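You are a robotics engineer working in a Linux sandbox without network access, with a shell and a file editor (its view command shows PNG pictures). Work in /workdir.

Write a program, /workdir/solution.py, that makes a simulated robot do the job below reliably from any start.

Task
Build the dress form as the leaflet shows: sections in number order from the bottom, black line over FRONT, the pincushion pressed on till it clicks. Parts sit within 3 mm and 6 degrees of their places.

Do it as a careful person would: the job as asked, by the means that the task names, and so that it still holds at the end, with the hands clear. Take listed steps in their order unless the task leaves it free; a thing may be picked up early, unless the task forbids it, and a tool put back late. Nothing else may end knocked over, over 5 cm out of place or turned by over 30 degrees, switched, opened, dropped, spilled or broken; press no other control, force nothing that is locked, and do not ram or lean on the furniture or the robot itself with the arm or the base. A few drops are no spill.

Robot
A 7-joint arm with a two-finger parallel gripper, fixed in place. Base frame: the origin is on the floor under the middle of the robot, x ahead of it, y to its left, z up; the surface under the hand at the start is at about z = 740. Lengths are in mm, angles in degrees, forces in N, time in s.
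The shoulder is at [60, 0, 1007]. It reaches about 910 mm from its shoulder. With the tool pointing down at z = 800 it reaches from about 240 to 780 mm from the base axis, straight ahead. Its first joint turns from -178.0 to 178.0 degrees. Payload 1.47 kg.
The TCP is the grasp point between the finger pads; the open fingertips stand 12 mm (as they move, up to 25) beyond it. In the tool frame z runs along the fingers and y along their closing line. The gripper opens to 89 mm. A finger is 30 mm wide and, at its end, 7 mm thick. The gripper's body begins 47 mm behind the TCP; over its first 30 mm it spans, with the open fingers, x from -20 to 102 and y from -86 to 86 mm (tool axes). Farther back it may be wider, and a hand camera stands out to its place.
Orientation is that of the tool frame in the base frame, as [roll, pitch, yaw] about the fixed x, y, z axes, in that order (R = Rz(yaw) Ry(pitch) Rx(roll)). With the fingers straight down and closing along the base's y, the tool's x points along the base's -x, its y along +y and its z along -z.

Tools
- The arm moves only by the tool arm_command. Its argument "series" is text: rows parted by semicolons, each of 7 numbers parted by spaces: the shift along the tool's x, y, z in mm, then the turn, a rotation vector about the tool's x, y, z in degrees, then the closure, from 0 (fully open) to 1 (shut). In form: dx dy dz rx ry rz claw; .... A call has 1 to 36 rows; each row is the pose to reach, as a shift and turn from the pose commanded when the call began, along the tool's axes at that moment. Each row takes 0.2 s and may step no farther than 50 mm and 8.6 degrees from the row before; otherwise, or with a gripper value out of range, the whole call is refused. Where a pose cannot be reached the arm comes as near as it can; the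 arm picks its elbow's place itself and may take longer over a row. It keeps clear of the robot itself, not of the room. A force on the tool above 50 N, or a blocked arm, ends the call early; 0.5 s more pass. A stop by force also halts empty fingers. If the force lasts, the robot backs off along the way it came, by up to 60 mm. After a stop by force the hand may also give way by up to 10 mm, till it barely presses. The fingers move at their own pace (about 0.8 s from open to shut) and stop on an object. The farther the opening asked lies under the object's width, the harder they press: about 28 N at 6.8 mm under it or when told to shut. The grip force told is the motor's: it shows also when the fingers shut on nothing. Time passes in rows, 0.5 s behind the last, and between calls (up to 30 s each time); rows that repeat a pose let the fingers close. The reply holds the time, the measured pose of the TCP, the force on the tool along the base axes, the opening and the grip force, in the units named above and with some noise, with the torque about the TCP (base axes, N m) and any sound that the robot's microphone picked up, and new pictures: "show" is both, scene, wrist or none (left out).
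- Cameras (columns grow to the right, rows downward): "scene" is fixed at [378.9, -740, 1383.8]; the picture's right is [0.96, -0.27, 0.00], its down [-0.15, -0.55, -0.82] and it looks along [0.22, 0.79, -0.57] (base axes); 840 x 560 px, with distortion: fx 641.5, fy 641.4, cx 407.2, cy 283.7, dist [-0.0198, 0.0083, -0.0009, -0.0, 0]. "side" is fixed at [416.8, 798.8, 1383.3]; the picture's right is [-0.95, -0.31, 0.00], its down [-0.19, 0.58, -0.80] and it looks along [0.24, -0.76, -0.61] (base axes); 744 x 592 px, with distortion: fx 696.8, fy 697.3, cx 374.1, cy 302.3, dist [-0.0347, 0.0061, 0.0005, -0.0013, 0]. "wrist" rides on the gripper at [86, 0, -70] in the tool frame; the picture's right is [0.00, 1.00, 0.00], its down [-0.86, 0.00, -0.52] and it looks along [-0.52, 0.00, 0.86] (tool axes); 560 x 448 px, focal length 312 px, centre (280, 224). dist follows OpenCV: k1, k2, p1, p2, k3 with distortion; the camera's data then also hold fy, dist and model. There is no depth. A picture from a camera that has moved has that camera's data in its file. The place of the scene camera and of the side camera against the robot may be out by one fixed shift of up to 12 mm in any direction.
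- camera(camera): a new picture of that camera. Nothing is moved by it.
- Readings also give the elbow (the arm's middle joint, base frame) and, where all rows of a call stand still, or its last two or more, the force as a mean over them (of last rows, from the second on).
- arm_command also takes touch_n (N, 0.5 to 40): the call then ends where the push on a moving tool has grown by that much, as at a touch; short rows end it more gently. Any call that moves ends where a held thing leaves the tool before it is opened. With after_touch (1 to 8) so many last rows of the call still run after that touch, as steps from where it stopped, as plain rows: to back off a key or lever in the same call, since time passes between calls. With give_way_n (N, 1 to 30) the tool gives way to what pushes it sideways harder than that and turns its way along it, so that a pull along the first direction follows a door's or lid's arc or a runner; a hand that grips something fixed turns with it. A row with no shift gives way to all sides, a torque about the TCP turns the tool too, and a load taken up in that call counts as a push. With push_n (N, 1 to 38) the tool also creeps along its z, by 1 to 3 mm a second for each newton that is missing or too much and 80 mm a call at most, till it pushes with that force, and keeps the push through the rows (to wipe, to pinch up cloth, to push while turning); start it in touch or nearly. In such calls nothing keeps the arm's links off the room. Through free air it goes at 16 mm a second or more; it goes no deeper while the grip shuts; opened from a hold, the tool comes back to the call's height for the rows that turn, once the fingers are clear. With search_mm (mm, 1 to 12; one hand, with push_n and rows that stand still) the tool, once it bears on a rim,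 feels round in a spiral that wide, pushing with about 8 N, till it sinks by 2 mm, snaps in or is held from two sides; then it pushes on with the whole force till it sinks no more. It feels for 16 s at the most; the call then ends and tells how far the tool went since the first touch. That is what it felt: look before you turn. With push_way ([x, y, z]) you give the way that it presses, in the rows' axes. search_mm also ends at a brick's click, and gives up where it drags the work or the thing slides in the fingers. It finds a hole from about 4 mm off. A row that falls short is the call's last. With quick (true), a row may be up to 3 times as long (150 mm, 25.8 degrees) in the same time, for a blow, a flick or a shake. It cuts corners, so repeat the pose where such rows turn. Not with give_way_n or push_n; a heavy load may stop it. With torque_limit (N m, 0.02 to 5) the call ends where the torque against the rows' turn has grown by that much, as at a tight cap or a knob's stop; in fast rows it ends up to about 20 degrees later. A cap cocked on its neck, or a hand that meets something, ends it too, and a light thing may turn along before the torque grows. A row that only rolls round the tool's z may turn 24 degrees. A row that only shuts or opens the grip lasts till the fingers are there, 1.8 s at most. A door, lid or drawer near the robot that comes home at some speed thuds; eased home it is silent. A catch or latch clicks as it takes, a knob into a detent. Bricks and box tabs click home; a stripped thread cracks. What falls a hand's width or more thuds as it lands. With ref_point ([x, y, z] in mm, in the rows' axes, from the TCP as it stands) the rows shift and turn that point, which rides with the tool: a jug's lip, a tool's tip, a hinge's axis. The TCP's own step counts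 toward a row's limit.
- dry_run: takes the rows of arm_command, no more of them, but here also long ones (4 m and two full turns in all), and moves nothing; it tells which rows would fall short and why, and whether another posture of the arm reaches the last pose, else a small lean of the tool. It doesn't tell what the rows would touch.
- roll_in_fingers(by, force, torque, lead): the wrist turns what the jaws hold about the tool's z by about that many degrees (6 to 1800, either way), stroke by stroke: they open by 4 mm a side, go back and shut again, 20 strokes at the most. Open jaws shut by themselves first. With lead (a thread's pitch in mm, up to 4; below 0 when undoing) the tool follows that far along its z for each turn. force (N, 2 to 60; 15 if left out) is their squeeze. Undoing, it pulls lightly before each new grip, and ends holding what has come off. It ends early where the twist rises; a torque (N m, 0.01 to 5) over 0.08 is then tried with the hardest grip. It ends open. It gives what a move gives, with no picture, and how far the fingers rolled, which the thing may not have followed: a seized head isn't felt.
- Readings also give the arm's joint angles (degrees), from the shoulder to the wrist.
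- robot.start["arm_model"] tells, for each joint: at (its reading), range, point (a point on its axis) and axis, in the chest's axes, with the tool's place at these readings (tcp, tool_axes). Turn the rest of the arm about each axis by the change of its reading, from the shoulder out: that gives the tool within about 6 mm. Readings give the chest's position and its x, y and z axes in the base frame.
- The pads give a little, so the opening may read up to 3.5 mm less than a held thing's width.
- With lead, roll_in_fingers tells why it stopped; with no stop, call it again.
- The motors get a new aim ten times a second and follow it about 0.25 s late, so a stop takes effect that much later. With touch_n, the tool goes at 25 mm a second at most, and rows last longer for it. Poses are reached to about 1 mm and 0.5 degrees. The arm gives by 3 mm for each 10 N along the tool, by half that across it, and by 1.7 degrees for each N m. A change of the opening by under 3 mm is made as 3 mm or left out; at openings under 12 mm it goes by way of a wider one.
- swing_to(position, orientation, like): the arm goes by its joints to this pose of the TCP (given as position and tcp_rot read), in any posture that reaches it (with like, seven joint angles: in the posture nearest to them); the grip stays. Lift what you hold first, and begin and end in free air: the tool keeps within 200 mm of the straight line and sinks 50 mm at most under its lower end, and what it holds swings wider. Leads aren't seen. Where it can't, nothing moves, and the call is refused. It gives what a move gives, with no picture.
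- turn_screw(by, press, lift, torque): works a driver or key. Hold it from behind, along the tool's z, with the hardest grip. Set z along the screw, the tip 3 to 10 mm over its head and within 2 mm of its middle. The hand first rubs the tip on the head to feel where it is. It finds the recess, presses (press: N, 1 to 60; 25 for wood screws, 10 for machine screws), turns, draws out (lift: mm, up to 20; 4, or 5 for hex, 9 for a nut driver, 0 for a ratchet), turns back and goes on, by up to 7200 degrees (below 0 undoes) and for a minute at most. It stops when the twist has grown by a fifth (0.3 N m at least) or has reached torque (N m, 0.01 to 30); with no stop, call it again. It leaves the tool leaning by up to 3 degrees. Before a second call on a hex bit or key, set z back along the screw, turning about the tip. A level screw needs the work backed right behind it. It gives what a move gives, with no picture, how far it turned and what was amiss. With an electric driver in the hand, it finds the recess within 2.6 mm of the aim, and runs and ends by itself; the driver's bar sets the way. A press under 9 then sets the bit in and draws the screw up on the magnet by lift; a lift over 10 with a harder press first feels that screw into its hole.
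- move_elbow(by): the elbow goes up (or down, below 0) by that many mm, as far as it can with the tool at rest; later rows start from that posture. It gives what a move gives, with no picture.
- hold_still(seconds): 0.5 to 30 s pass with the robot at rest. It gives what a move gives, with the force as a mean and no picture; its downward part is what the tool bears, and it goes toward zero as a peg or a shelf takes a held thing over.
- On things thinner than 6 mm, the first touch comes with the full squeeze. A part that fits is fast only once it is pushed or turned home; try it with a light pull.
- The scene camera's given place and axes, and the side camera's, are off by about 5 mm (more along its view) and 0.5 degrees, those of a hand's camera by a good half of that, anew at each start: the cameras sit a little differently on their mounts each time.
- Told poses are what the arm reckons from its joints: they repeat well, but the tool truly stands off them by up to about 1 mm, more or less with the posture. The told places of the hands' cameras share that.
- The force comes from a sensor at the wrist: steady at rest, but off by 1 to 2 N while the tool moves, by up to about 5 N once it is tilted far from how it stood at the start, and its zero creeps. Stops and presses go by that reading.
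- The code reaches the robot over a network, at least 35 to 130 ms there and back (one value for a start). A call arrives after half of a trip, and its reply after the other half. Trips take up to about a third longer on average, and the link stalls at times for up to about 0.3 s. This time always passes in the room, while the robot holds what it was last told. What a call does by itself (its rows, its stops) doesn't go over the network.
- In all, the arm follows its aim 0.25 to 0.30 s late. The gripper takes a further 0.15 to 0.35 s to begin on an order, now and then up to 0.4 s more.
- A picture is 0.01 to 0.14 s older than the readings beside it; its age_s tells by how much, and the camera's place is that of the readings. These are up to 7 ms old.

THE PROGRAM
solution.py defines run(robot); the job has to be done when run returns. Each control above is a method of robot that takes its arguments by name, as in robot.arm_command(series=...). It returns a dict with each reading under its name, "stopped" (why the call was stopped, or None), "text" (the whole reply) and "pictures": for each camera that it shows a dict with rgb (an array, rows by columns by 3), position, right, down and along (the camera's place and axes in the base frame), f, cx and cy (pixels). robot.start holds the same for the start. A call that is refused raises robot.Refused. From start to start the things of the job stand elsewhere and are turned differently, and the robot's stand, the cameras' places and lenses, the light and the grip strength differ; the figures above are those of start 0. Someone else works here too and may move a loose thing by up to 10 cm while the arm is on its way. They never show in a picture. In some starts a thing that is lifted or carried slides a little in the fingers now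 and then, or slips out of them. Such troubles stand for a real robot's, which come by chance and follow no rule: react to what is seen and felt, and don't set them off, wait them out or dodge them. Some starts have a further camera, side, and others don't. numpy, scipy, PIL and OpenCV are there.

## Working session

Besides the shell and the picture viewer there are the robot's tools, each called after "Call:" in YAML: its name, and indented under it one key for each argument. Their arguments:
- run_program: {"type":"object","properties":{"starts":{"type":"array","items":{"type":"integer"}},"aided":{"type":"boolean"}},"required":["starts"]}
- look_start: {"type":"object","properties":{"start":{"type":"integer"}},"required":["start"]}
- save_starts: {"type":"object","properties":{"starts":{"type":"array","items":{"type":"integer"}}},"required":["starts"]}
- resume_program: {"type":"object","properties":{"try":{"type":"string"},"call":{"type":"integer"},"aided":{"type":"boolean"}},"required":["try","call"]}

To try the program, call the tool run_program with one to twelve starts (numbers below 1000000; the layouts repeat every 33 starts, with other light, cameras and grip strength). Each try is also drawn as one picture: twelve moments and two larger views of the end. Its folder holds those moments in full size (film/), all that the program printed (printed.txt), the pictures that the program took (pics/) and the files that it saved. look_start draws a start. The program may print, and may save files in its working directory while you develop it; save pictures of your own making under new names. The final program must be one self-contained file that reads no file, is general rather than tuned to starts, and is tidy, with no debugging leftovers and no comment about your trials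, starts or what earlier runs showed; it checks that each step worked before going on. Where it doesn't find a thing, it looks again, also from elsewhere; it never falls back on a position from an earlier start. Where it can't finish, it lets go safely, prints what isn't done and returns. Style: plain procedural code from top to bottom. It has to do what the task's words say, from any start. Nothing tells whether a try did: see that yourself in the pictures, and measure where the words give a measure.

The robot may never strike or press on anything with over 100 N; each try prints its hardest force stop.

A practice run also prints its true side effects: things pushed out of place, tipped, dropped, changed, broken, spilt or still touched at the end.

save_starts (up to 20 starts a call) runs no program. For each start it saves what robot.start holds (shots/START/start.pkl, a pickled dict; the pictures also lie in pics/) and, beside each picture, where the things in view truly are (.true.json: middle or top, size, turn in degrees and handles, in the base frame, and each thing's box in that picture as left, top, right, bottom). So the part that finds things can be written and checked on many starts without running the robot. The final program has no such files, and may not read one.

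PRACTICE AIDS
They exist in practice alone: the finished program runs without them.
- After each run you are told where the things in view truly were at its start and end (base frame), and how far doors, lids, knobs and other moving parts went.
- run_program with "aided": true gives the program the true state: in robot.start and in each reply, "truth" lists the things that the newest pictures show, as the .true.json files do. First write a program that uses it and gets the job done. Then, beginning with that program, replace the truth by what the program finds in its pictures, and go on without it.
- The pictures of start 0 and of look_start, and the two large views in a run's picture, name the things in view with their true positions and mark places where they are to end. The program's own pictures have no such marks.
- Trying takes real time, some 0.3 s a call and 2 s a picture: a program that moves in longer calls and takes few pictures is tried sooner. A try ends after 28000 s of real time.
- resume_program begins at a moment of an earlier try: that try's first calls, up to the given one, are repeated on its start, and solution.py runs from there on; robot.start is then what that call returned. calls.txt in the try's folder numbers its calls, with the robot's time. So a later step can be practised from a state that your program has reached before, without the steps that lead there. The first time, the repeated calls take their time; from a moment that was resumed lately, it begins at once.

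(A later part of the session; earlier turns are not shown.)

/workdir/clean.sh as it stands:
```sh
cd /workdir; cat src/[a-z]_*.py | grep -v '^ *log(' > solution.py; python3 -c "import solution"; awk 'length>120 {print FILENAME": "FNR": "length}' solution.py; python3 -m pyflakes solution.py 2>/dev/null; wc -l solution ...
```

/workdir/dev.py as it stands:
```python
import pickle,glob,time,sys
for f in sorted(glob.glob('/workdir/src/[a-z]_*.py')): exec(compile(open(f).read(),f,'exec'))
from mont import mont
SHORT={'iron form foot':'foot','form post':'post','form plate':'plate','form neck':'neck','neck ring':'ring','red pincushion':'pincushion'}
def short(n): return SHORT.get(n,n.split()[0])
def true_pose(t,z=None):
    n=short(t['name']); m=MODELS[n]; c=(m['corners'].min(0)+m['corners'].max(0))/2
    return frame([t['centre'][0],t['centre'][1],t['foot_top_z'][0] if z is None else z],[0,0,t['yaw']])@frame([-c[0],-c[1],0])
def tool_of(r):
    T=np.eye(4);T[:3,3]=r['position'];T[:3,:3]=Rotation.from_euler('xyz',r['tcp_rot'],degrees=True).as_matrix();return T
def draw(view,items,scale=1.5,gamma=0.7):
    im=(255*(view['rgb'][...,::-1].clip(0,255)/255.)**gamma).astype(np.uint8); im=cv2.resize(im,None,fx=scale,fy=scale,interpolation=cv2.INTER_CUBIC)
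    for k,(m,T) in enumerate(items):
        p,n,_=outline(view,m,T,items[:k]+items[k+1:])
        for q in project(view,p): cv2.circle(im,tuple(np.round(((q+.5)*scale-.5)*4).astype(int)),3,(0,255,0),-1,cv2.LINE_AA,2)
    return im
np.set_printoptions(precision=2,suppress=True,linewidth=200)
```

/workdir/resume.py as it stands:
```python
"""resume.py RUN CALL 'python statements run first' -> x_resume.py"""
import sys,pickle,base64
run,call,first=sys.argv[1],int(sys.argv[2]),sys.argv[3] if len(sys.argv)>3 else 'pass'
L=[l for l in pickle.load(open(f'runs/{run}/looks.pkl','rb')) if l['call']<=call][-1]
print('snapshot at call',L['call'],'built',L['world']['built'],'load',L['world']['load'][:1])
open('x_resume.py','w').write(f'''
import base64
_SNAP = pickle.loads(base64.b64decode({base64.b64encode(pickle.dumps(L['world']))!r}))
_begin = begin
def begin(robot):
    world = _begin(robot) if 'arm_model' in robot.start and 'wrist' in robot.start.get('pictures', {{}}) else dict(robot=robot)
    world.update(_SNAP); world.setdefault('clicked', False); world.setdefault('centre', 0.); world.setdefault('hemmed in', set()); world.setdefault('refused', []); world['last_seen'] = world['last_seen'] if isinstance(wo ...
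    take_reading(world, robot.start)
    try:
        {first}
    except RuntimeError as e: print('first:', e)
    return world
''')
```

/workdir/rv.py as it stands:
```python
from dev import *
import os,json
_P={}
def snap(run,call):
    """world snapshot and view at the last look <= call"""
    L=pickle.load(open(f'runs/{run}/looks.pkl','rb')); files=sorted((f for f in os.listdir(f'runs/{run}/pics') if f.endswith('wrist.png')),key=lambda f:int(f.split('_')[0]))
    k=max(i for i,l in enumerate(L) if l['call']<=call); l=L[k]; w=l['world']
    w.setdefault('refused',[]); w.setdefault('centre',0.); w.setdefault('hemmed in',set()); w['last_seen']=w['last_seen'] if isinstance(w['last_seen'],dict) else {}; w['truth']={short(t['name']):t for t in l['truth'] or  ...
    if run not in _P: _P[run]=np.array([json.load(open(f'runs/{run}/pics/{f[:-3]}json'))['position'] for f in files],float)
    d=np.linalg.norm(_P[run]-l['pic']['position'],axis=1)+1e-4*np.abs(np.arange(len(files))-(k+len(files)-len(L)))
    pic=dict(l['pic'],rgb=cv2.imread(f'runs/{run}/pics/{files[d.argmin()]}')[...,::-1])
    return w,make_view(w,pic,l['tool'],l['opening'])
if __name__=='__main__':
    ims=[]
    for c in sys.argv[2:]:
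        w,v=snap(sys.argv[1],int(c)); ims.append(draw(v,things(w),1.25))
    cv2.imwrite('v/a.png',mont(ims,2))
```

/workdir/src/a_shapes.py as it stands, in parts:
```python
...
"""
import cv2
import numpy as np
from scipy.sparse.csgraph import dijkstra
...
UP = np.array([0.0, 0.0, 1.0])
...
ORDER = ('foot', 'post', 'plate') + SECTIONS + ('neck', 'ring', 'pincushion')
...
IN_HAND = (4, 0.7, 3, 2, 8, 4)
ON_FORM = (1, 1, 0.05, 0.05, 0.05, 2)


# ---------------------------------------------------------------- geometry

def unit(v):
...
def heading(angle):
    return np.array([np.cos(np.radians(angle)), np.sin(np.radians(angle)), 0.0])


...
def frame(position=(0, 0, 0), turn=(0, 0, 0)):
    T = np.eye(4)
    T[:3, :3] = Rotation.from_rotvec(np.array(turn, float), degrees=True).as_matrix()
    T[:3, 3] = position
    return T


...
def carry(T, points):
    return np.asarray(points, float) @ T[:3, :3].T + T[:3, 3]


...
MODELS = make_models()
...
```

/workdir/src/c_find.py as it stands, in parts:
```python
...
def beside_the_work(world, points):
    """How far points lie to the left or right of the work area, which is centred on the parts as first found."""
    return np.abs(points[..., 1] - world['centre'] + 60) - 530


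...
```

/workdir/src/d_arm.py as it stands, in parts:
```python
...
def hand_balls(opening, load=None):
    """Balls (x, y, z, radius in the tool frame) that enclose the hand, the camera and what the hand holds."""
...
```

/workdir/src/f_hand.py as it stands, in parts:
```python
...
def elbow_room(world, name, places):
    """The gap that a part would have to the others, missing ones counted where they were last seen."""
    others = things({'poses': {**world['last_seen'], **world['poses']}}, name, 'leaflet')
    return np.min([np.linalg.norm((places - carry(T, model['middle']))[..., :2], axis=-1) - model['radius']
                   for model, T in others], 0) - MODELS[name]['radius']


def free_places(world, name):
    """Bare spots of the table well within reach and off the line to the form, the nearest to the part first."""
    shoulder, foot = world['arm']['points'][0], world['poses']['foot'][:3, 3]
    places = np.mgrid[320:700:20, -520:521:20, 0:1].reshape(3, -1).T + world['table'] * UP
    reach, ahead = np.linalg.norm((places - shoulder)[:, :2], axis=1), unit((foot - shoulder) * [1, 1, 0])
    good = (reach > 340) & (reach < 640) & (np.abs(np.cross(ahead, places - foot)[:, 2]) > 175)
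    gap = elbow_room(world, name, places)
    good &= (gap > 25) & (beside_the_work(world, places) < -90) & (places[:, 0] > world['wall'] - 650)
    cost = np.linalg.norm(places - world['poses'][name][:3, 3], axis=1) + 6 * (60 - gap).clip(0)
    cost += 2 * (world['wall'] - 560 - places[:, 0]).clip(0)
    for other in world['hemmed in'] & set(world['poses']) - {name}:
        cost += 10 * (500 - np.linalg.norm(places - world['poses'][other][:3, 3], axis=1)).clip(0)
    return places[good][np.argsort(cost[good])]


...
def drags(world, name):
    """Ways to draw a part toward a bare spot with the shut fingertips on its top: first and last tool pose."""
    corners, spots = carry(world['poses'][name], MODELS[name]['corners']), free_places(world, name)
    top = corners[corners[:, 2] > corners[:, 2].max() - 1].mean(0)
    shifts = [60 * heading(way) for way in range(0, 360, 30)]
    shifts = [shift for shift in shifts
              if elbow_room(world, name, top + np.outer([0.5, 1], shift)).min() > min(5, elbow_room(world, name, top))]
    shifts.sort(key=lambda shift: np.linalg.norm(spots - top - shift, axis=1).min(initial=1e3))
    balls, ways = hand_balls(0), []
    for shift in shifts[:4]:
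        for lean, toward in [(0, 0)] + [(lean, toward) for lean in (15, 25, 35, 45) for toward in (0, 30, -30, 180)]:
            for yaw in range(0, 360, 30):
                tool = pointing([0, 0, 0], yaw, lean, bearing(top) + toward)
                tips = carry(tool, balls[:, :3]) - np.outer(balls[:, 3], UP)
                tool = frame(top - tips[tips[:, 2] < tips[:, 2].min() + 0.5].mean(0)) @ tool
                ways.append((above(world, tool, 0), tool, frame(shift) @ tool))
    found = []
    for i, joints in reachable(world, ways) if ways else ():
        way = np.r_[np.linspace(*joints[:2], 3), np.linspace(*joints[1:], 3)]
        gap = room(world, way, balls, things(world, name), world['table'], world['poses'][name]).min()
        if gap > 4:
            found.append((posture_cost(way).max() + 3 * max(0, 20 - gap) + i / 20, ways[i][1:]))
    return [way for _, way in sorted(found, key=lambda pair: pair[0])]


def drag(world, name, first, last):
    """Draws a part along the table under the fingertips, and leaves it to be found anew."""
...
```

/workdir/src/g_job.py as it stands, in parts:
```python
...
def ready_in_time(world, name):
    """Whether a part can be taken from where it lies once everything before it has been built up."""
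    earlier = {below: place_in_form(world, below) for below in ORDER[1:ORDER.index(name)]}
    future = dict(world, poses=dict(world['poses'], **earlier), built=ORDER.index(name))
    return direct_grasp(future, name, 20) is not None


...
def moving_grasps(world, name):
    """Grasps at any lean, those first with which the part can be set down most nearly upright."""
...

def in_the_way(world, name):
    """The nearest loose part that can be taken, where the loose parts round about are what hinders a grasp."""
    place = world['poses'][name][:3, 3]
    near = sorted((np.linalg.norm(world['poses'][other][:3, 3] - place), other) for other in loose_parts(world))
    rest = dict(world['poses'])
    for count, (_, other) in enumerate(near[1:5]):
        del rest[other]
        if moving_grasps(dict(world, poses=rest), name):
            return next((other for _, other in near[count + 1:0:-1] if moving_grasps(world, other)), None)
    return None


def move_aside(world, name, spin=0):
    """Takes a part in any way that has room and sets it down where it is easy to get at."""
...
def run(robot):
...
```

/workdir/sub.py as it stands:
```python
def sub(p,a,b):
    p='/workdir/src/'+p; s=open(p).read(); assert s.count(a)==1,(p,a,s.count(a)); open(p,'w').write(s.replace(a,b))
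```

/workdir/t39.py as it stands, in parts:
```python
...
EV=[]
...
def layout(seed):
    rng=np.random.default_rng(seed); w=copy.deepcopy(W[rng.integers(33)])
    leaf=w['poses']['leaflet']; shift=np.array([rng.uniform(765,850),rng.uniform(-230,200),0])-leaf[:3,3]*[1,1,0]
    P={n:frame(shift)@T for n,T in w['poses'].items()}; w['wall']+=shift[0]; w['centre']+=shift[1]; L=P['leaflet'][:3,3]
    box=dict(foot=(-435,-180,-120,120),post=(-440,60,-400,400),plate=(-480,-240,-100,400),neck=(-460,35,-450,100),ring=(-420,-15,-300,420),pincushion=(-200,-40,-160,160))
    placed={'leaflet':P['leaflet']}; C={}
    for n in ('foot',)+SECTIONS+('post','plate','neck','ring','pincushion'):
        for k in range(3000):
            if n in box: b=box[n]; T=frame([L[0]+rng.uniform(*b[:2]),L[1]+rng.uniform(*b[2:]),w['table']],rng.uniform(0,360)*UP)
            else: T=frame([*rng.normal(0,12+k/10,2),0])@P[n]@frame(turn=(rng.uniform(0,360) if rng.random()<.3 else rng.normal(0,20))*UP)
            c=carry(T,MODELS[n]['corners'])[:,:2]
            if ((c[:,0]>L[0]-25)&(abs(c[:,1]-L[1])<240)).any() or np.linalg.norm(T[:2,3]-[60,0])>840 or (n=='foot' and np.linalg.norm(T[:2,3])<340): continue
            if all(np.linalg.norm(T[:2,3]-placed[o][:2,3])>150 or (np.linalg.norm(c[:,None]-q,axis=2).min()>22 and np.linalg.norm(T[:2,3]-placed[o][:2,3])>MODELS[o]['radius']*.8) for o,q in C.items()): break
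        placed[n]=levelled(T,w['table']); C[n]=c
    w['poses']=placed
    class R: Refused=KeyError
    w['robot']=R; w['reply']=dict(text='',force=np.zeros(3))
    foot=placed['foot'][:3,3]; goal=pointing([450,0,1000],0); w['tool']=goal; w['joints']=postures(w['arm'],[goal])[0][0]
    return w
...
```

View /workdir/v/a.png

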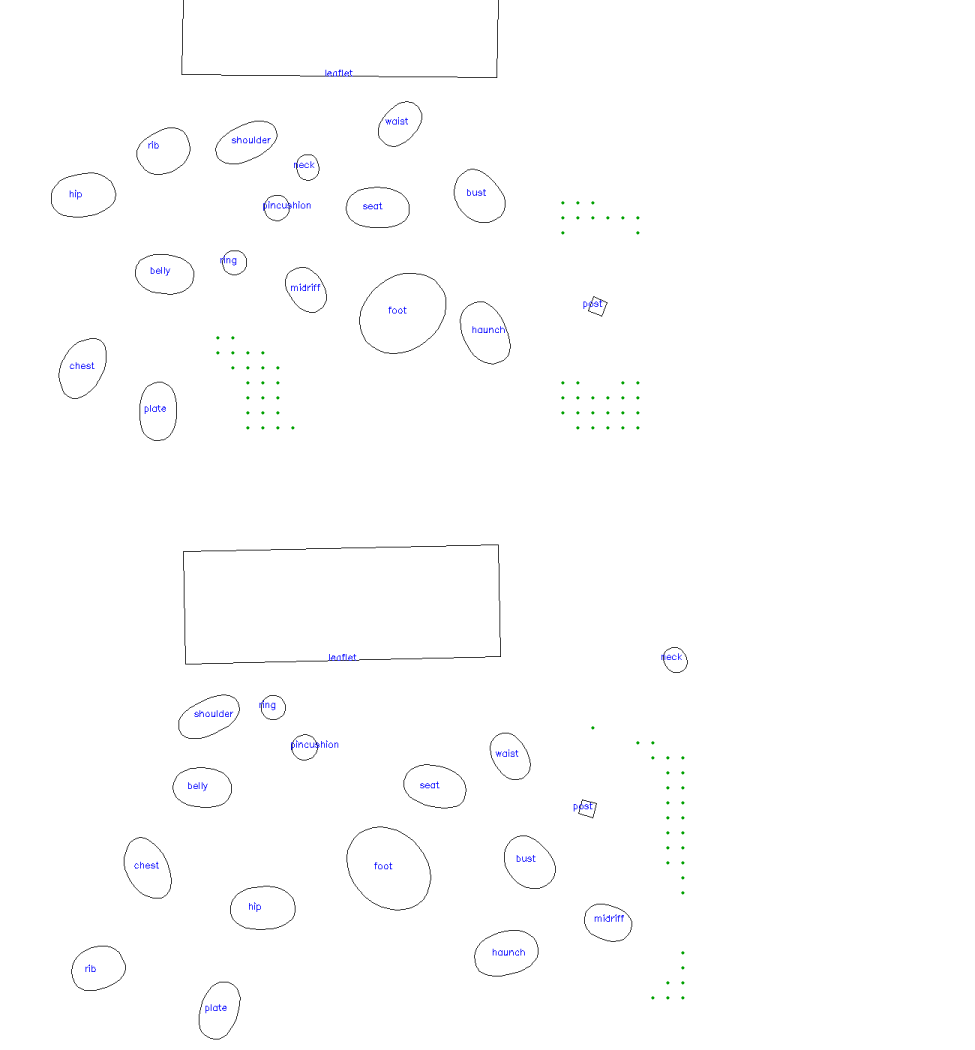

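```bash
cd /workdir && pkill -f t39.py; grep -n "def move_aside" -A18 src/g_job.py; grep -n "put off" src/*.py dbg.py
```

```text
277:def move_aside(world, name, spin=0):
278-    """Takes a part in any way that has room and sets it down where it is easy to get at."""
279-    views, _ = inspect(world, name)
280-    found = moving_grasps(world, name)
281-    if not found:
282-        other = in_the_way(world, name)
283-        if other:
284-            world['hemmed in'].add(name)
285-            return move_aside(world, other)
286-        for first, last in drags(world, name)[:1]:
287-            return drag(world, name, first, last)
288-        world['put off'].add((name, world['built']))
289-        raise RuntimeError(f'the {name} cannot be taken where it lies')
290-    log('grasp', name, tilt_of(world['poses'][name]), world['poses'][name][:3, 3], found[0]['tool'][:3, 2], found[0]['tool'][2, 0], found[0]['width'], found[0]['cost'])
291-    pick(world, name, found[0], views)
292-    put_down(world, spin)
293-
294-
295-def add_part(world, name):
src/g_job.py:288:        world['put off'].add((name, world['built']))
src/g_job.py:325:        if (name, world['built']) not in world['put off'] and not ready_in_time(world, name):
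src/g_job.py:334:             'centre': 0.0, 'poses': {}, 'last_seen': {}, 'built': 0, 'load': (), 'aim': 88.8, 'put off': set(),
```

```bash
cd /workdir && python3 - <<'EOF'
from sub import sub
sub('g_job.py', '''        other = in_the_way(world, name)
        if other:
            world['hemmed in'].add(name)
            return move_aside(world, other)
        for first, last in drags(world, name)[:1]:
            return drag(world, name, first, last)
        world['put off'].add((name, world['built']))
        raise RuntimeError(f'the {name} cannot be taken where it lies')
''', '''        other = in_the_way(world, name, moving_grasps)
        for first, last in [] if other else drags(world, name)[:1]:
            return drag(world, name, first, last)
        other = other or in_the_way(world, name, drags)
        if not other:
            world['attempts'][name, world['built']] = MOST_ATTEMPTS
            raise RuntimeError(f'the {name} cannot be taken where it lies')
        world['hemmed in'].add(name)
        return move_aside(world, other)
''')
sub('g_job.py', '''def in_the_way(world, name):
    """The nearest loose part that can be taken, where the loose parts round about are what hinders a grasp."""''',
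'''def in_the_way(world, name, ways):
    """The nearest loose part that can be taken, where those round about leave a part no way to be moved."""''')
sub('g_job.py', "        if moving_grasps(dict(world, poses=rest), name):", "        if ways(dict(world, poses=rest), name):")
sub('g_job.py', '''        if (name, world['built']) not in world['put off'] and not ready_in_time(world, name):
''', '''        attempt = (name, world['built'])
        if world['attempts'][attempt] < MOST_ATTEMPTS and not ready_in_time(world, name):
            if not len(free_places(world, name)):
                continue
            world['attempts'][attempt] += 1
''')
sub('g_job.py', """'aim': 88.8, 'put off': set(),""", """'aim': 88.8, 'attempts': Counter(),""")
sub('a_shapes.py', 'import cv2\n', 'from collections import Counter\n\nimport cv2\n')
sub('a_shapes.py', '''ON_FORM = (1, 1, 0.05, 0.05, 0.05, 2)
''', '''ON_FORM = (1, 1, 0.05, 0.05, 0.05, 2)

# How often a part that is not yet due is worked on before the next part goes on the form.
MOST_ATTEMPTS = 4
''')
sub('f_hand.py', '''    """Bare spots of the table well within reach and off the line to the form, the nearest to the part first."""''',
'''    """Bare spots of the table well within reach and off the line to the form, the nearest to the part first.
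    For a part that is held or due next, tighter spots follow."""''')
sub('f_hand.py', '''    good = (reach > 340) & (reach < 640) & (np.abs(np.cross(ahead, places - foot)[:, 2]) > 175)
    gap = elbow_room(world, name, places)
    good &= (gap > 25) & (beside_the_work(world, places) < -90) & (places[:, 0] > world['wall'] - 650)
    cost = np.linalg.norm(places - world['poses'][name][:3, 3], axis=1) + 6 * (60 - gap).clip(0)
    cost += 2 * (world['wall'] - 560 - places[:, 0]).clip(0)
''', '''    gap = elbow_room(world, name, places)
    roomy = (gap > 25) & (reach > 340) & (reach < 640) & (np.abs(np.cross(ahead, places - foot)[:, 2]) > 175)
    tight = (gap > 14) & (reach > 310) & (reach < 680) & (np.linalg.norm(places - foot, axis=1) > 140)
    good = tight if name in ORDER[world['built']:][:1] + world['load'][:1] else roomy
    good = good & (beside_the_work(world, places) < -90) & (places[:, 0] > world['wall'] - 650)
    cost = np.linalg.norm(places - world['poses'][name][:3, 3], axis=1) + 6 * (60 - gap).clip(0)
    cost += 2 * (world['wall'] - 560 - places[:, 0]).clip(0) + 5000 * ~roomy
''')
sub('f_hand.py', '''    shifts = [60 * heading(way) for way in range(0, 360, 30)]
    shifts = [shift for shift in shifts
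              if elbow_room(world, name, top + np.outer([0.5, 1], shift)).min() > min(5, elbow_room(world, name, top))]
    shifts.sort(key=lambda shift: np.linalg.norm(spots - top - shift, axis=1).min(initial=1e3))
    balls, ways = hand_balls(0), []
    for shift in shifts[:4]:
''', '''    shifts = [60 * heading(way) for way in range(0, 360, 30)]
    shifts = [shift for shift in shifts
              if elbow_room(world, name, top + np.outer([0.5, 1], shift)).min() > min(5, elbow_room(world, name, top))]
    shifts = sorted(shifts + [0 * UP], key=lambda shift: np.linalg.norm(goal - top - shift))
    balls, ways = hand_balls(0), []
    for shift in shifts[:4]:
''')
EOF
grep -n "^def drags" -A28 src/f_hand.py
```

```text
255:def drags(world, name):
256-    """Ways to draw a part toward a bare spot with the shut fingertips on its top: first and last tool pose."""
257-    corners, spots = carry(world['poses'][name], MODELS[name]['corners']), free_places(world, name)
258-    top = corners[corners[:, 2] > corners[:, 2].max() - 1].mean(0)
259-    shifts = [60 * heading(way) for way in range(0, 360, 30)]
260-    shifts = [shift for shift in shifts
261-              if elbow_room(world, name, top + np.outer([0.5, 1], shift)).min() > min(5, elbow_room(world, name, top))]
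262-    shifts = sorted(shifts + [0 * UP], key=lambda shift: np.linalg.norm(goal - top - shift))
263-    balls, ways = hand_balls(0), []
264-    for shift in shifts[:4]:
265-        for lean, toward in [(0, 0)] + [(lean, toward) for lean in (15, 25, 35, 45) for toward in (0, 30, -30, 180)]:
266-            for yaw in range(0, 360, 30):
267-                tool = pointing([0, 0, 0], yaw, lean, bearing(top) + toward)
268-                tips = carry(tool, balls[:, :3]) - np.outer(balls[:, 3], UP)
269-                tool = frame(top - tips[tips[:, 2] < tips[:, 2].min() + 0.5].mean(0)) @ tool
270-                ways.append((above(world, tool, 0), tool, frame(shift) @ tool))
271-    found = []
272-    for i, joints in reachable(world, ways) if ways else ():
273-        way = np.r_[np.linspace(*joints[:2], 3), np.linspace(*joints[1:], 3)]
274-        gap = room(world, way, balls, things(world, name), world['table'], world['poses'][name]).min()
275-        if gap > 4:
276-            found.append((posture_cost(way).max() + 3 * max(0, 20 - gap) + i / 20, ways[i][1:]))
277-    return [way for _, way in sorted(found, key=lambda pair: pair[0])]
278-
279-
280-def drag(world, name, first, last):
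281-    """Draws a part along the table under the fingertips, and leaves it to be found anew."""
282-    set_fingers(world, 0)
283-    travel(world, above(world, first, 0))
```

```bash
cd /workdir && python3 - <<'EOF'
from sub import sub
sub('f_hand.py', '''    shifts = [60 * heading(way) for way in range(0, 360, 30)]
    shifts = [shift for shift in shifts
              if elbow_room(world, name, top + np.outer([0.5, 1], shift)).min() > min(5, elbow_room(world, name, top))]
    shifts = sorted(shifts + [0 * UP], key=lambda shift: np.linalg.norm(goal - top - shift))
''', '''    shifts = np.array([0 * UP] + [60 * heading(way) for way in range(0, 360, 30)])
    left = np.linalg.norm(spots - top - shifts[:, None], axis=2).min(1, initial=1e3)
    shifts = [shifts[k] for k in np.argsort(left) if left[k] < left[0] - 5]
    shifts = [shift for shift in shifts
              if elbow_room(world, name, top + np.outer([0.5, 1], shift)).min() > min(5, elbow_room(world, name, top))]
''')
sub('g_job.py', '''        if world['attempts'][attempt] < MOST_ATTEMPTS and not ready_in_time(world, name):
            if not len(free_places(world, name)):
                continue
            world['attempts'][attempt] += 1
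''', '''        has_chance = world['attempts'][attempt] < MOST_ATTEMPTS and len(free_places(world, name)) > 0
        if has_chance and not ready_in_time(world, name):
            world['attempts'][attempt] += 1
''')
EOF
sed -i "s/    w\['poses'\]=placed/    w['poses']=placed; w['attempts']=Counter()/" t39.py; sed -i "s/w.setdefault('refused',\[\]);/w.setdefault('refused',[]); w.setdefault('attempts',Counter());/" rv.py; sed -i "s/world.setdefault('clicked', False);/world.setdefault('clicked', False); world.setdefault('attempts', Counter());/" resume.py
sed -n '/^def next_step/,/^def run/p' src/g_job.py
export OMP_NUM_THREADS=1 OPENBLAS_NUM_THREADS=1; (python3 t39.py 0 0 12 126 229 > o1.txt 2>&1 & python3 t39.py 0 0 256 299 309 4 > o2.txt 2>&1; wait); cat o1.txt o2.txt
```

```text
def next_step(world, failures):
    """Does whatever is most pressing. Parts that the growing form would block are moved while it is still low."""
    rise(world)
    if world['load']:
        return put_down(world) if failures < 3 else let_go(world)
    if not world['calibrated']:
        return survey(world)
    if not world['built']:
        return find_foot(world)
    if world['doubt']:
        return check_form(world)
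    if world['built'] == len(ORDER):
        return press_home(world)
    search(world, missing_parts(world))
    for name in sorted(loose_parts(world), key=lambda name: -round(world['poses'][name][2, 3])):
        attempt = (name, world['built'])
        has_chance = world['attempts'][attempt] < MOST_ATTEMPTS and len(free_places(world, name)) > 0
        if has_chance and not ready_in_time(world, name):
            world['attempts'][attempt] += 1
            log('aside', name)
            return move_aside(world, name)
    return add_part(world, ORDER[world['built']])


def begin(robot):
    """What the program knows of the world, as it stands at the start."""
    world = {'robot': robot, 'arm': arm_chain(robot.start), 'mount': np.eye(4), 'table': 740.0, 'wall': 920.0,
             'centre': 0.0, 'poses': {}, 'last_seen': {}, 'built': 0, 'load': (), 'aim': 88.8, 'attempts': Counter(),
             'hemmed in': set(), 'refused': [], 'calibrated': False, 'doubt': False, 'clicked': False, 'done': False}
    take_reading(world, robot.start)
    world['eye'] = carry(inverse(world['tool']), robot.start['pictures']['wrist']['position'])
    return world


def run(robot):
Still running in the background as job /tmp/bash_jobs.1000/472196436d9c (pid 10747).
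```

```bash
cd /workdir && cat o1.txt o2.txt | cut -c1-400; ps aux | grep t39 | head; which py-spy
```

```text
12 OK cpu 16 [ 456. -185.] 7 ['aside waist', 'aside midriff', 'aside rib', 'aside bust', 'aside neck', 'aside shoulder']
256 OK cpu 20 [533. 113.] 12 ['aside hip', 'drag hip', 'aside waist', 'aside rib', 'aside shoulder', 'drag shoulder']
299 OK cpu 16 [ 546. -186.] 6 ['aside waist', 'aside bust', 'aside neck', 'aside pincushion', 'aside shoulder']
309 OK cpu 22 [492. 132.] 11 ['aside hip', 'aside midriff', 'aside rib', 'aside shoulder', 'drag shoulder', 'aside neck', 'aside pincushion']
4 OK cpu 14 [394. 216.] 7 ['aside hip', 'drag hip', 'aside rib', 'aside shoulder', 'aside ring']
agent    10775  0.0  0.0   3748  2288 ?        R    12:39   0:00 grep t39which: no py-spy in (/usr/local/sbin:/usr/local/bin:/usr/sbin:/usr/bin:/sbin:/bin)
```

```bash
cd /workdir && pkill -f t39.py; export OMP_NUM_THREADS=1 OPENBLAS_NUM_THREADS=1; cat > t42.py <<'EOF'
from t39 import *
seed=int(sys.argv[1]); w=layout(seed); dev.begin=lambda r:w; _n=dev.next_step
def nxt(w,f):
    t=time.process_time(); EV.clear()
    try: _n(w,f)
    finally: sys.stdout.write(f"{w['built']} {EV} {time.process_time()-t:.0f}\n"); sys.stdout.flush()
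dev.next_step=nxt; dev.run(None)
EOF
(timeout 200 python3 t42.py 126 > o1.txt 2>&1 & timeout 200 python3 t39.py 0 0 229 > o2.txt; wait); cat o1.txt o2.txt | cut -c1-300
```

```text
1 ['aside post'] 1
1 ['aside seat'] 1
1 ['aside waist'] 1
1 ['aside rib'] 1
1 ['aside ring'] 70
1 ['aside ring'] 68
229 OK cpu 16 [ 485. -198.] 7 ['aside seat', 'aside waist', 'aside rib', 'aside ring', 'aside pincushion', 'aside bust']
```

```bash
cd /workdir && export OMP_NUM_THREADS=1 OPENBLAS_NUM_THREADS=1; python3 - <<'EOF'
s=open('t39.py').read()
s=s.replace("np.linalg.norm(T[:2,3])<340)","not 340<np.linalg.norm(T[:2,3])<660)")
s=s.replace("    w['poses']=placed;","""    for k in range(200 if seed>=400 else 0):
        n=ORDER[rng.integers(1,16)]; T=frame(rng.uniform(50,100)*heading(rng.uniform(0,360)))@placed[n]@frame(turn=rng.uniform(-40,40)*UP); c=carry(T,MODELS[n]['corners'])[:,:2]
        if ((c[:,0]>L[0]-10)&(abs(c[:,1]-L[1])<225)).any() or np.linalg.norm(T[:2,3]-[60,0])>860: continue
        if all(o==n or (np.linalg.norm(c[:,None]-q,axis=2).min()>8 and np.linalg.norm(T[:2,3]-placed[o][:2,3])>max(MODELS[o]['radius'],MODELS[n]['radius'])*.9) for o,q in C.items()): placed[n]=T; break
    w['poses']=placed;""")
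open('t39.py','w').write(s)
EOF
(nohup python3 t39.py 400 540 > o3.txt 2>&1 &); (nohup python3 t39.py 540 680 > o4.txt 2>&1 &); sleep 575; cat o3.txt o4.txt | wc -l
```

```text
73
```

```bash
sleep 578
```

```text
(no output)
```

```bash
sleep 578
```

```text
(no output)
```

```bash
cd /workdir && sleep 400; cat o3.txt o4.txt | wc -l; cat o3.txt o4.txt | grep "FAIL\|Trouble\|LIMIT" | sed "s/'aside [a-z]*', //g" | cut -c1-220
```

```text
280
409 OK cpu 15 [ 582. -300.] 7 ['LIMIT rise [-30.  36.   0.  35.   0. 108. -50.] err 13']
550 OK cpu 16 [584. 279.] 12 ['drag shoulder', 'LIMIT rise [ 28.  38.   0.  31.   0. 111.  52.] err 4']
```

```bash
cd /workdir && sh clean.sh && cp solution.py final_v3.py
```

```text
1719 solution.py
```

Call:
run_program:
  starts: [193,200,203,207,213,219]
  aided: false

```text
start 193: the program ran to its end; ended at 1003 s after 693 calls; force stops 0; side effects: none; picture: runs/045_start193/film.png
truly, at the start (base frame, mm): iron form foot middle [371.0, 45.0, 755.0], turned 8.0 degrees; form post middle [478.0, 40.0, 774.0], turned -79.0 degrees; form plate middle [451.0, 202.0, 753.0], turned -91.0 degrees; seat section middle [647.0, -70.0, 751.0], turned -98.0 degrees; hip section middle [618.0, 244.0, 751.0], turned -97.0 degrees; haunch section middle [440.0, -290.0, 751.0], turned 162.0 degrees; belly section middle [536.0, 132.0, 751.0], turned -89.0 degrees; waist section middle [706.0, -204.0, 751.0], turned -66.0 degrees; midriff section middle [566.0, -103.0, 751.0], turned -82.0 degrees; rib section middle [720.0, 282.0, 751.0], turned -72.0 degrees; bust section middle [602.0, -275.0, 751.0], turned -135.0 degrees; chest section middle [527.0, 255.0, 751.0], turned -79.0 degrees; shoulder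 section middle [641.0, 131.0, 751.0], turned -118.0 degrees; form neck middle [743.0, -304.0, 759.0], turned 136.0 degrees; neck ring middle [443.0, -169.0, 744.0], turned 89.0 degrees; red pincushion middle [649.0, 36.0, 754.0], turned 86.0 degrees
truly, at the end (base frame, mm): iron form foot middle [371.0, 45.0, 755.0], turned 8.0 degrees; form post middle [371.0, 45.0, 786.0], turned -172.0 degrees; form plate middle [372.0, 45.0, 819.0], turned -172.0 degrees; seat section middle [371.0, 47.0, 837.0], turned 8.0 degrees; hip section middle [371.0, 48.0, 854.0], turned 8.0 degrees; haunch section middle [371.0, 48.0, 871.0], turned 7.0 degrees; belly section middle [371.0, 46.0, 888.0], turned 7.0 degrees; waist section middle [371.0, 45.0, 905.0], turned 7.0 degrees; midriff section middle [372.0, 43.0, 922.0], turned 7.0 degrees; rib section middle [372.0, 40.0, 939.0], turned 7.0 degrees; bust section middle [372.0, 41.0, 956.0], turned 7.0 degrees; chest section middle [372.0, 43.0, 973.0], turned 7.0 degrees; shoulder section middle [372.0, 46.0, 990.0], turned 7.0 degrees; form neck middle [372.0, 47.0, 1014.0], turned 7.0 degrees; neck ring middle [372.0, 47.0, 1020.0], turned 96.0 degrees; red pincushion middle [372.0, 46.0, 1038.0], turned 110.0 degrees
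The dress form is built, and the pincushion has clicked home.

start 200: the program ran to its end; ended at 1004 s after 725 calls; force stops 0; side effects: none; picture: runs/045_start200/film.png
truly, at the start (base frame, mm): iron form foot middle [422.0, 58.0, 755.0], turned -2.0 degrees; form post middle [713.0, -265.0, 774.0], turned -168.0 degrees; form plate middle [358.0, 274.0, 753.0], turned 152.0 degrees; seat section middle [612.0, -80.0, 751.0], turned -93.0 degrees; hip section middle [629.0, 350.0, 751.0], turned -81.0 degrees; haunch section middle [457.0, -158.0, 751.0], turned -96.0 degrees; belly section middle [614.0, 102.0, 751.0], turned 104.0 degrees; waist section middle [722.0, -99.0, 751.0], turned -70.0 degrees; midriff section middle [590.0, 14.0, 751.0], turned -8.0 degrees; rib section middle [713.0, 366.0, 751.0], turned -98.0 degrees; bust section middle [608.0, -192.0, 751.0], turned -119.0 degrees; chest section middle [492.0, 294.0, 751.0], turned -60.0 degrees; shoulder section middle [727.0, 147.0, 751.0], turned 114.0 degrees; form neck middle [611.0, -313.0, 759.0], turned -80.0 degrees; neck ring middle [524.0, 164.0, 744.0], turned -115.0 degrees; red pincushion middle [694.0, 28.0, 754.0], turned -109.0 degrees
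truly, at the end (base frame, mm): iron form foot middle [422.0, 58.0, 755.0], turned -2.0 degrees; form post middle [422.0, 58.0, 786.0], turned -92.0 degrees; form plate middle [422.0, 58.0, 819.0], turned 178.0 degrees; seat section middle [422.0, 60.0, 837.0], turned -2.0 degrees; hip section middle [422.0, 61.0, 854.0], turned -3.0 degrees; haunch section middle [422.0, 61.0, 871.0], turned -2.0 degrees; belly section middle [422.0, 59.0, 888.0], turned -2.0 degrees; waist section middle [422.0, 57.0, 905.0], turned -2.0 degrees; midriff section middle [422.0, 56.0, 922.0], turned -2.0 degrees; rib section middle [421.0, 53.0, 939.0], turned -3.0 degrees; bust section middle [421.0, 54.0, 956.0], turned -3.0 degrees; chest section middle [421.0, 56.0, 973.0], turned -3.0 degrees; shoulder section middle [421.0, 59.0, 990.0], turned -3.0 degrees; form neck middle [421.0, 59.0, 1014.0], turned -3.0 degrees; neck ring middle [422.0, 58.0, 1020.0], turned 6.0 degrees; red pincushion middle [421.0, 59.0, 1038.0], turned -114.0 degrees
Trouble: the rib slipped out of the fingers
Trouble: the fingers did not close on the ring as they should
The dress form is built, and the pincushion has clicked home.

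start 203: the program ran to its end; ended at 1174 s after 839 calls; force stops 0; side effects: none; picture: runs/045_start203/film.png
truly, at the start (base frame, mm): iron form foot middle [473.0, -76.0, 755.0], turned -31.0 degrees; form post middle [710.0, 6.0, 774.0], turned 10.0 degrees; form plate middle [382.0, 98.0, 753.0], turned 23.0 degrees; seat section middle [607.0, -219.0, 751.0], turned -75.0 degrees; hip section middle [624.0, 258.0, 751.0], turned -85.0 degrees; haunch section middle [394.0, -289.0, 751.0], turned 38.0 degrees; belly section middle [577.0, 83.0, 751.0], turned -48.0 degrees; waist section middle [713.0, -210.0, 751.0], turned -64.0 degrees; midriff section middle [498.0, -201.0, 751.0], turned -96.0 degrees; rib section middle [749.0, 231.0, 751.0], turned -79.0 degrees; bust section middle [534.0, -316.0, 751.0], turned -8.0 degrees; chest section middle [486.0, 83.0, 751.0], turned -95.0 degrees; shoulder section middle [668.0, 137.0, 751.0], turned -89.0 degrees; form neck middle [744.0, -307.0, 759.0], turned 120.0 degrees; neck ring middle [626.0, -34.0, 744.0], turned -111.0 degrees; red pincushion middle [727.0, -61.0, 754.0], turned 118.0 degrees
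truly, at the end (base frame, mm): iron form foot middle [473.0, -76.0, 755.0], turned -31.0 degrees; form post middle [473.0, -76.0, 786.0], turned -32.0 degrees; form plate middle [473.0, -76.0, 819.0], turned -31.0 degrees; seat section middle [474.0, -75.0, 837.0], turned -32.0 degrees; hip section middle [474.0, -74.0, 854.0], turned -31.0 degrees; haunch section middle [474.0, -74.0, 871.0], turned -32.0 degrees; belly section middle [473.0, -75.0, 888.0], turned -32.0 degrees; waist section middle [473.0, -76.0, 905.0], turned -33.0 degrees; midriff section middle [472.0, -77.0, 922.0], turned -32.0 degrees; rib section middle [471.0, -80.0, 939.0], turned -32.0 degrees; bust section middle [471.0, -80.0, 956.0], turned -32.0 degrees; chest section middle [472.0, -79.0, 973.0], turned -32.0 degrees; shoulder section middle [474.0, -77.0, 990.0], turned -32.0 degrees; form neck middle [474.0, -77.0, 1014.0], turned -32.0 degrees; neck ring middle [473.0, -78.0, 1020.0], turned -128.0 degrees; red pincushion middle [474.0, -77.0, 1038.0], turned 80.0 degrees
Trouble: the plate slipped out of the fingers
Trouble: the haunch slipped out of the fingers
The haunch is not where it was.
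Trouble: the midriff slipped out of the fingers
The dress form is built, and the pincushion has clicked home.

start 207: the program ran to its end; ended at 977 s after 690 calls; force stops 0; side effects: none; picture: runs/045_start207/film.png
truly, at the start (base frame, mm): iron form foot middle [553.0, -129.0, 755.0], turned 87.0 degrees; form post middle [457.0, -144.0, 774.0], turned 103.0 degrees; form plate middle [424.0, -24.0, 753.0], turned 115.0 degrees; seat section middle [595.0, -282.0, 751.0], turned -85.0 degrees; hip section middle [626.0, 180.0, 751.0], turned -89.0 degrees; haunch section middle [458.0, -380.0, 751.0], turned -92.0 degrees; belly section middle [539.0, 12.0, 751.0], turned -119.0 degrees; waist section middle [701.0, -235.0, 751.0], turned -90.0 degrees; midriff section middle [482.0, -253.0, 751.0], turned -104.0 degrees; rib section middle [708.0, 183.0, 751.0], turned -91.0 degrees; bust section middle [557.0, -396.0, 751.0], turned -119.0 degrees; chest section middle [474.0, 164.0, 751.0], turned -72.0 degrees; shoulder section middle [653.0, 27.0, 751.0], turned -85.0 degrees; form neck middle [654.0, -107.0, 759.0], turned 147.0 degrees; neck ring middle [703.0, -382.0, 744.0], turned 143.0 degrees; red pincushion middle [737.0, -120.0, 754.0], turned -146.0 degrees
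truly, at the end (base frame, mm): iron form foot middle [553.0, -129.0, 755.0], turned 87.0 degrees; form post middle [554.0, -129.0, 786.0], turned 177.0 degrees; form plate middle [554.0, -129.0, 819.0], turned 87.0 degrees; seat section middle [552.0, -128.0, 837.0], turned 87.0 degrees; hip section middle [552.0, -128.0, 854.0], turned 87.0 degrees; haunch section middle [551.0, -128.0, 871.0], turned 87.0 degrees; belly section middle [553.0, -128.0, 888.0], turned 87.0 degrees; waist section middle [554.0, -129.0, 905.0], turned 87.0 degrees; midriff section middle [556.0, -128.0, 922.0], turned 87.0 degrees; rib section middle [559.0, -129.0, 939.0], turned 87.0 degrees; bust section middle [558.0, -129.0, 956.0], turned 87.0 degrees; chest section middle [557.0, -128.0, 973.0], turned 87.0 degrees; shoulder section middle [554.0, -128.0, 990.0], turned 87.0 degrees; form neck middle [554.0, -128.0, 1014.0], turned 87.0 degrees; neck ring middle [555.0, -128.0, 1020.0], turned -126.0 degrees; red pincushion middle [554.0, -128.0, 1038.0], turned -64.0 degrees
Trouble: the fingers did not close on the belly as they should
The dress form is built, and the pincushion has clicked home.

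start 213: the program ran to its end; ended at 1028 s after 732 calls; force stops 0; side effects: none; picture: runs/045_start213/film.png
truly, at the start (base frame, mm): iron form foot middle [609.0, -3.0, 755.0], turned -179.0 degrees; form post middle [698.0, -105.0, 774.0], turned -176.0 degrees; form plate middle [427.0, 177.0, 753.0], turned 153.0 degrees; seat section middle [605.0, -131.0, 751.0], turned -77.0 degrees; hip section middle [624.0, 340.0, 751.0], turned -102.0 degrees; haunch section middle [405.0, -148.0, 751.0], turned -71.0 degrees; belly section middle [532.0, 120.0, 751.0], turned -73.0 degrees; waist section middle [696.0, -227.0, 751.0], turned 70.0 degrees; midriff section middle [488.0, -122.0, 751.0], turned -95.0 degrees; rib section middle [769.0, 297.0, 751.0], turned -57.0 degrees; bust section middle [600.0, -275.0, 751.0], turned -108.0 degrees; chest section middle [517.0, 315.0, 751.0], turned -89.0 degrees; shoulder section middle [631.0, 191.0, 751.0], turned -101.0 degrees; form neck middle [724.0, -36.0, 759.0], turned 140.0 degrees; neck ring middle [429.0, 37.0, 744.0], turned 151.0 degrees; red pincushion middle [742.0, 117.0, 754.0], turned 76.0 degrees
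truly, at the end (base frame, mm): iron form foot middle [609.0, -3.0, 755.0], turned -179.0 degrees; form post middle [609.0, -3.0, 786.0], turned 2.0 degrees; form plate middle [609.0, -3.0, 819.0], turned -179.0 degrees; seat section middle [609.0, -4.0, 837.0], turned -179.0 degrees; hip section middle [609.0, -5.0, 854.0], turned -179.0 degrees; haunch section middle [609.0, -5.0, 871.0], turned -179.0 degrees; belly section middle [609.0, -4.0, 888.0], turned -178.0 degrees; waist section middle [609.0, -2.0, 905.0], turned -178.0 degrees; midriff section middle [609.0, -1.0, 922.0], turned -179.0 degrees; rib section middle [609.0, 2.0, 939.0], turned -179.0 degrees; bust section middle [609.0, 2.0, 956.0], turned -179.0 degrees; chest section middle [609.0, 0.0, 973.0], turned -179.0 degrees; shoulder section middle [609.0, -2.0, 990.0], turned -179.0 degrees; form neck middle [609.0, -3.0, 1014.0], turned -179.0 degrees; neck ring middle [609.0, -2.0, 1020.0], turned 122.0 degrees; red pincushion middle [609.0, -2.0, 1038.0], turned -103.0 degrees
The dress form is built, and the pincushion has clicked home.

start 219: the program ran to its end; ended at 1255 s after 885 calls; force stops 0; side effects: none; picture: runs/045_start219/film.png
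truly, at the start (base frame, mm): iron form foot middle [480.0, -129.0, 755.0], turned 174.0 degrees; form post middle [367.0, -466.0, 774.0], turned 56.0 degrees; form plate middle [512.0, 157.0, 753.0], turned -5.0 degrees; seat section middle [601.0, -376.0, 751.0], turned 178.0 degrees; hip section middle [627.0, 55.0, 751.0], turned -102.0 degrees; haunch section middle [527.0, -498.0, 751.0], turned -73.0 degrees; belly section middle [615.0, -144.0, 751.0], turned 5.0 degrees; waist section middle [714.0, -369.0, 751.0], turned -69.0 degrees; midriff section middle [390.0, -321.0, 751.0], turned 74.0 degrees; rib section middle [775.0, 53.0, 751.0], turned -61.0 degrees; bust section middle [730.0, -481.0, 751.0], turned -71.0 degrees; chest section middle [391.0, 49.0, 751.0], turned -81.0 degrees; shoulder section middle [707.0, -107.0, 751.0], turned -89.0 degrees; form neck middle [598.0, -610.0, 759.0], turned 129.0 degrees; neck ring middle [521.0, -254.0, 744.0], turned -169.0 degrees; red pincushion middle [653.0, -288.0, 754.0], turned -75.0 degrees
truly, at the end (base frame, mm): iron form foot middle [480.0, -129.0, 755.0], turned 174.0 degrees; form post middle [480.0, -129.0, 786.0], turned 174.0 degrees; form plate middle [480.0, -129.0, 819.0], turned -6.0 degrees; seat section middle [480.0, -131.0, 837.0], turned 174.0 degrees; hip section middle [480.0, -132.0, 854.0], turned 174.0 degrees; haunch section middle [480.0, -131.0, 871.0], turned 174.0 degrees; belly section middle [480.0, -130.0, 888.0], turned 174.0 degrees; waist section middle [480.0, -128.0, 905.0], turned 174.0 degrees; midriff section middle [480.0, -127.0, 922.0], turned 174.0 degrees; rib section middle [481.0, -124.0, 939.0], turned 175.0 degrees; bust section middle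 [481.0, -125.0, 956.0], turned 175.0 degrees; chest section middle [481.0, -126.0, 973.0], turned 174.0 degrees; shoulder section middle [481.0, -129.0, 990.0], turned 174.0 degrees; form neck middle [481.0, -129.0, 1014.0], turned 174.0 degrees; neck ring middle [481.0, -129.0, 1020.0], turned 161.0 degrees; red pincushion middle [481.0, -129.0, 1038.0], turned 161.0 degrees
Trouble: the waist has shifted in the fingers
Trouble: the bust has shifted in the fingers
Trouble: the plate slipped out of the fingers
Trouble: the bust slipped out of the fingers
The dress form is built, and the pincushion has clicked home.
```

View /workdir/runs/045_start203/film.png

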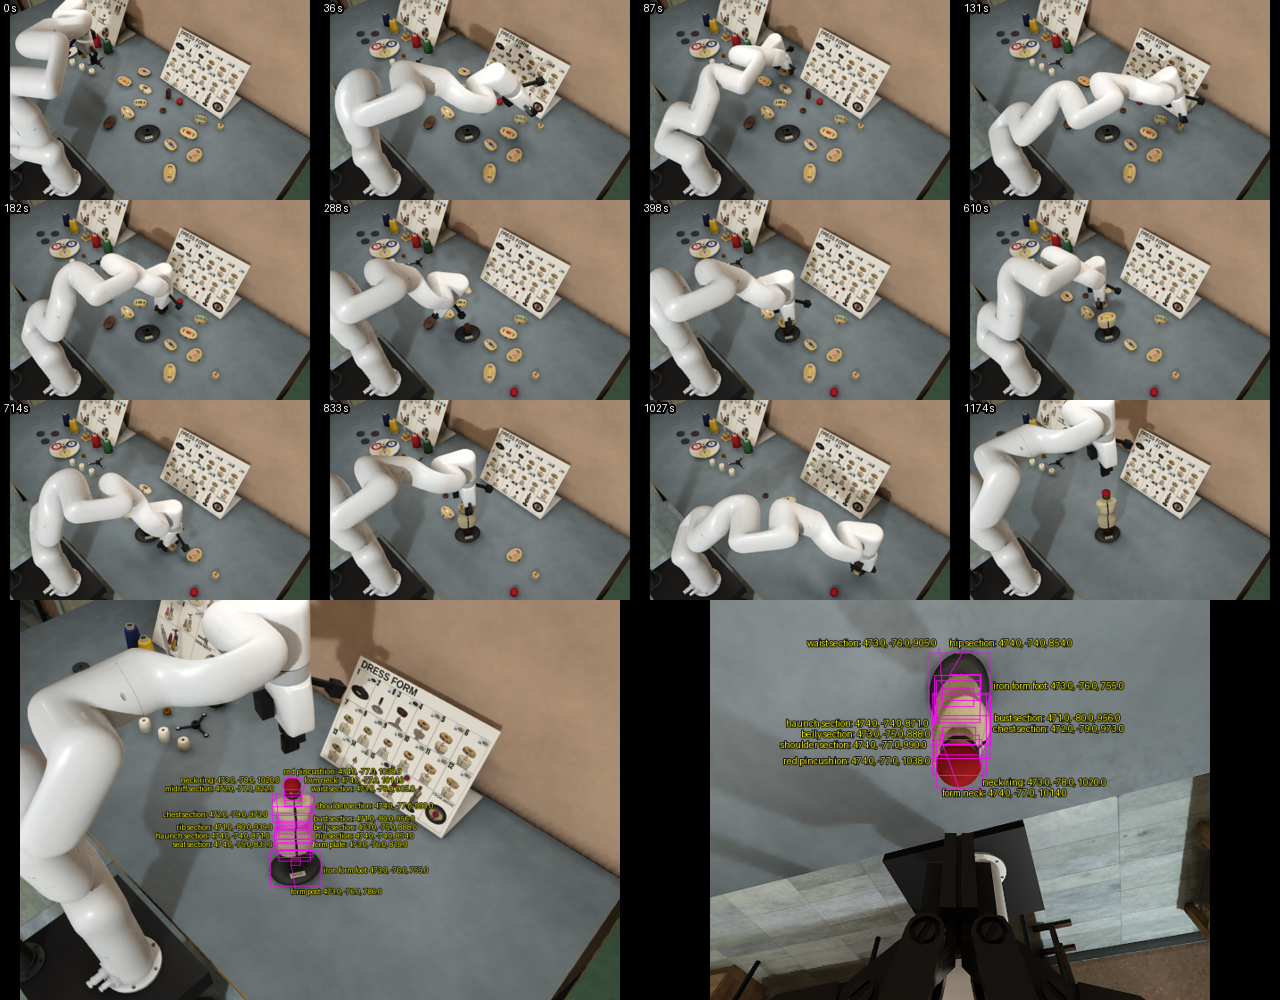

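```bash
cd /workdir && cmp solution.py final_v3.py && wc -l solution.py && ls
```

```text
1719 solution.py
P.json
base.py
cal.pkl
clean.sh
crops.py
dbg.py
dev.py
ex1.py
ex2.py
ex3.py
ex4.py
ex5.py
final_v1.py
final_v2.py
final_v3.py
fitshape.py
ims.pkl
layouts.pkl
mk.sh
mont.py
o1.txt
o2.txt
o3.txt
o4.txt
pics
pv.py
resume.py
runs
rv.py
shapes.py
shots
slips.py
solution.py
src
start0
stat1.py
state.pkl
sub.py
sumlog.sh
t1.py
t10.py
t11.py
t12.py
t13.py
t14.py
t15.py
t16.py
t17.py
t18.py
t19.py
t2.py
t20.py
t21.py
t22.py
t23.py
t24.py
t25.pkl
t25.py
t26.py
t27.py
t28.py
t29.py
t3.py
t30.py
t31.py
t32.py
t32_new_0.pkl
t32_new_1.pkl
t32_old_0.pkl
t32_old_1.pkl
t33.py
t34.py
t35.py
t36.py
t37.py
t38.py
t39.py
t4.py
t40.py
t41.py
t42.py
t5.py
t6.py
t7.py
t8.py
t9.py
tab.py
ten.pkl
top.py
v
vis.py
worlds.pkl
x_drop.py
x_drop2.py
x_probe.py
x_probe2.py
x_resume.py
x_short.py
x_survey.py
```

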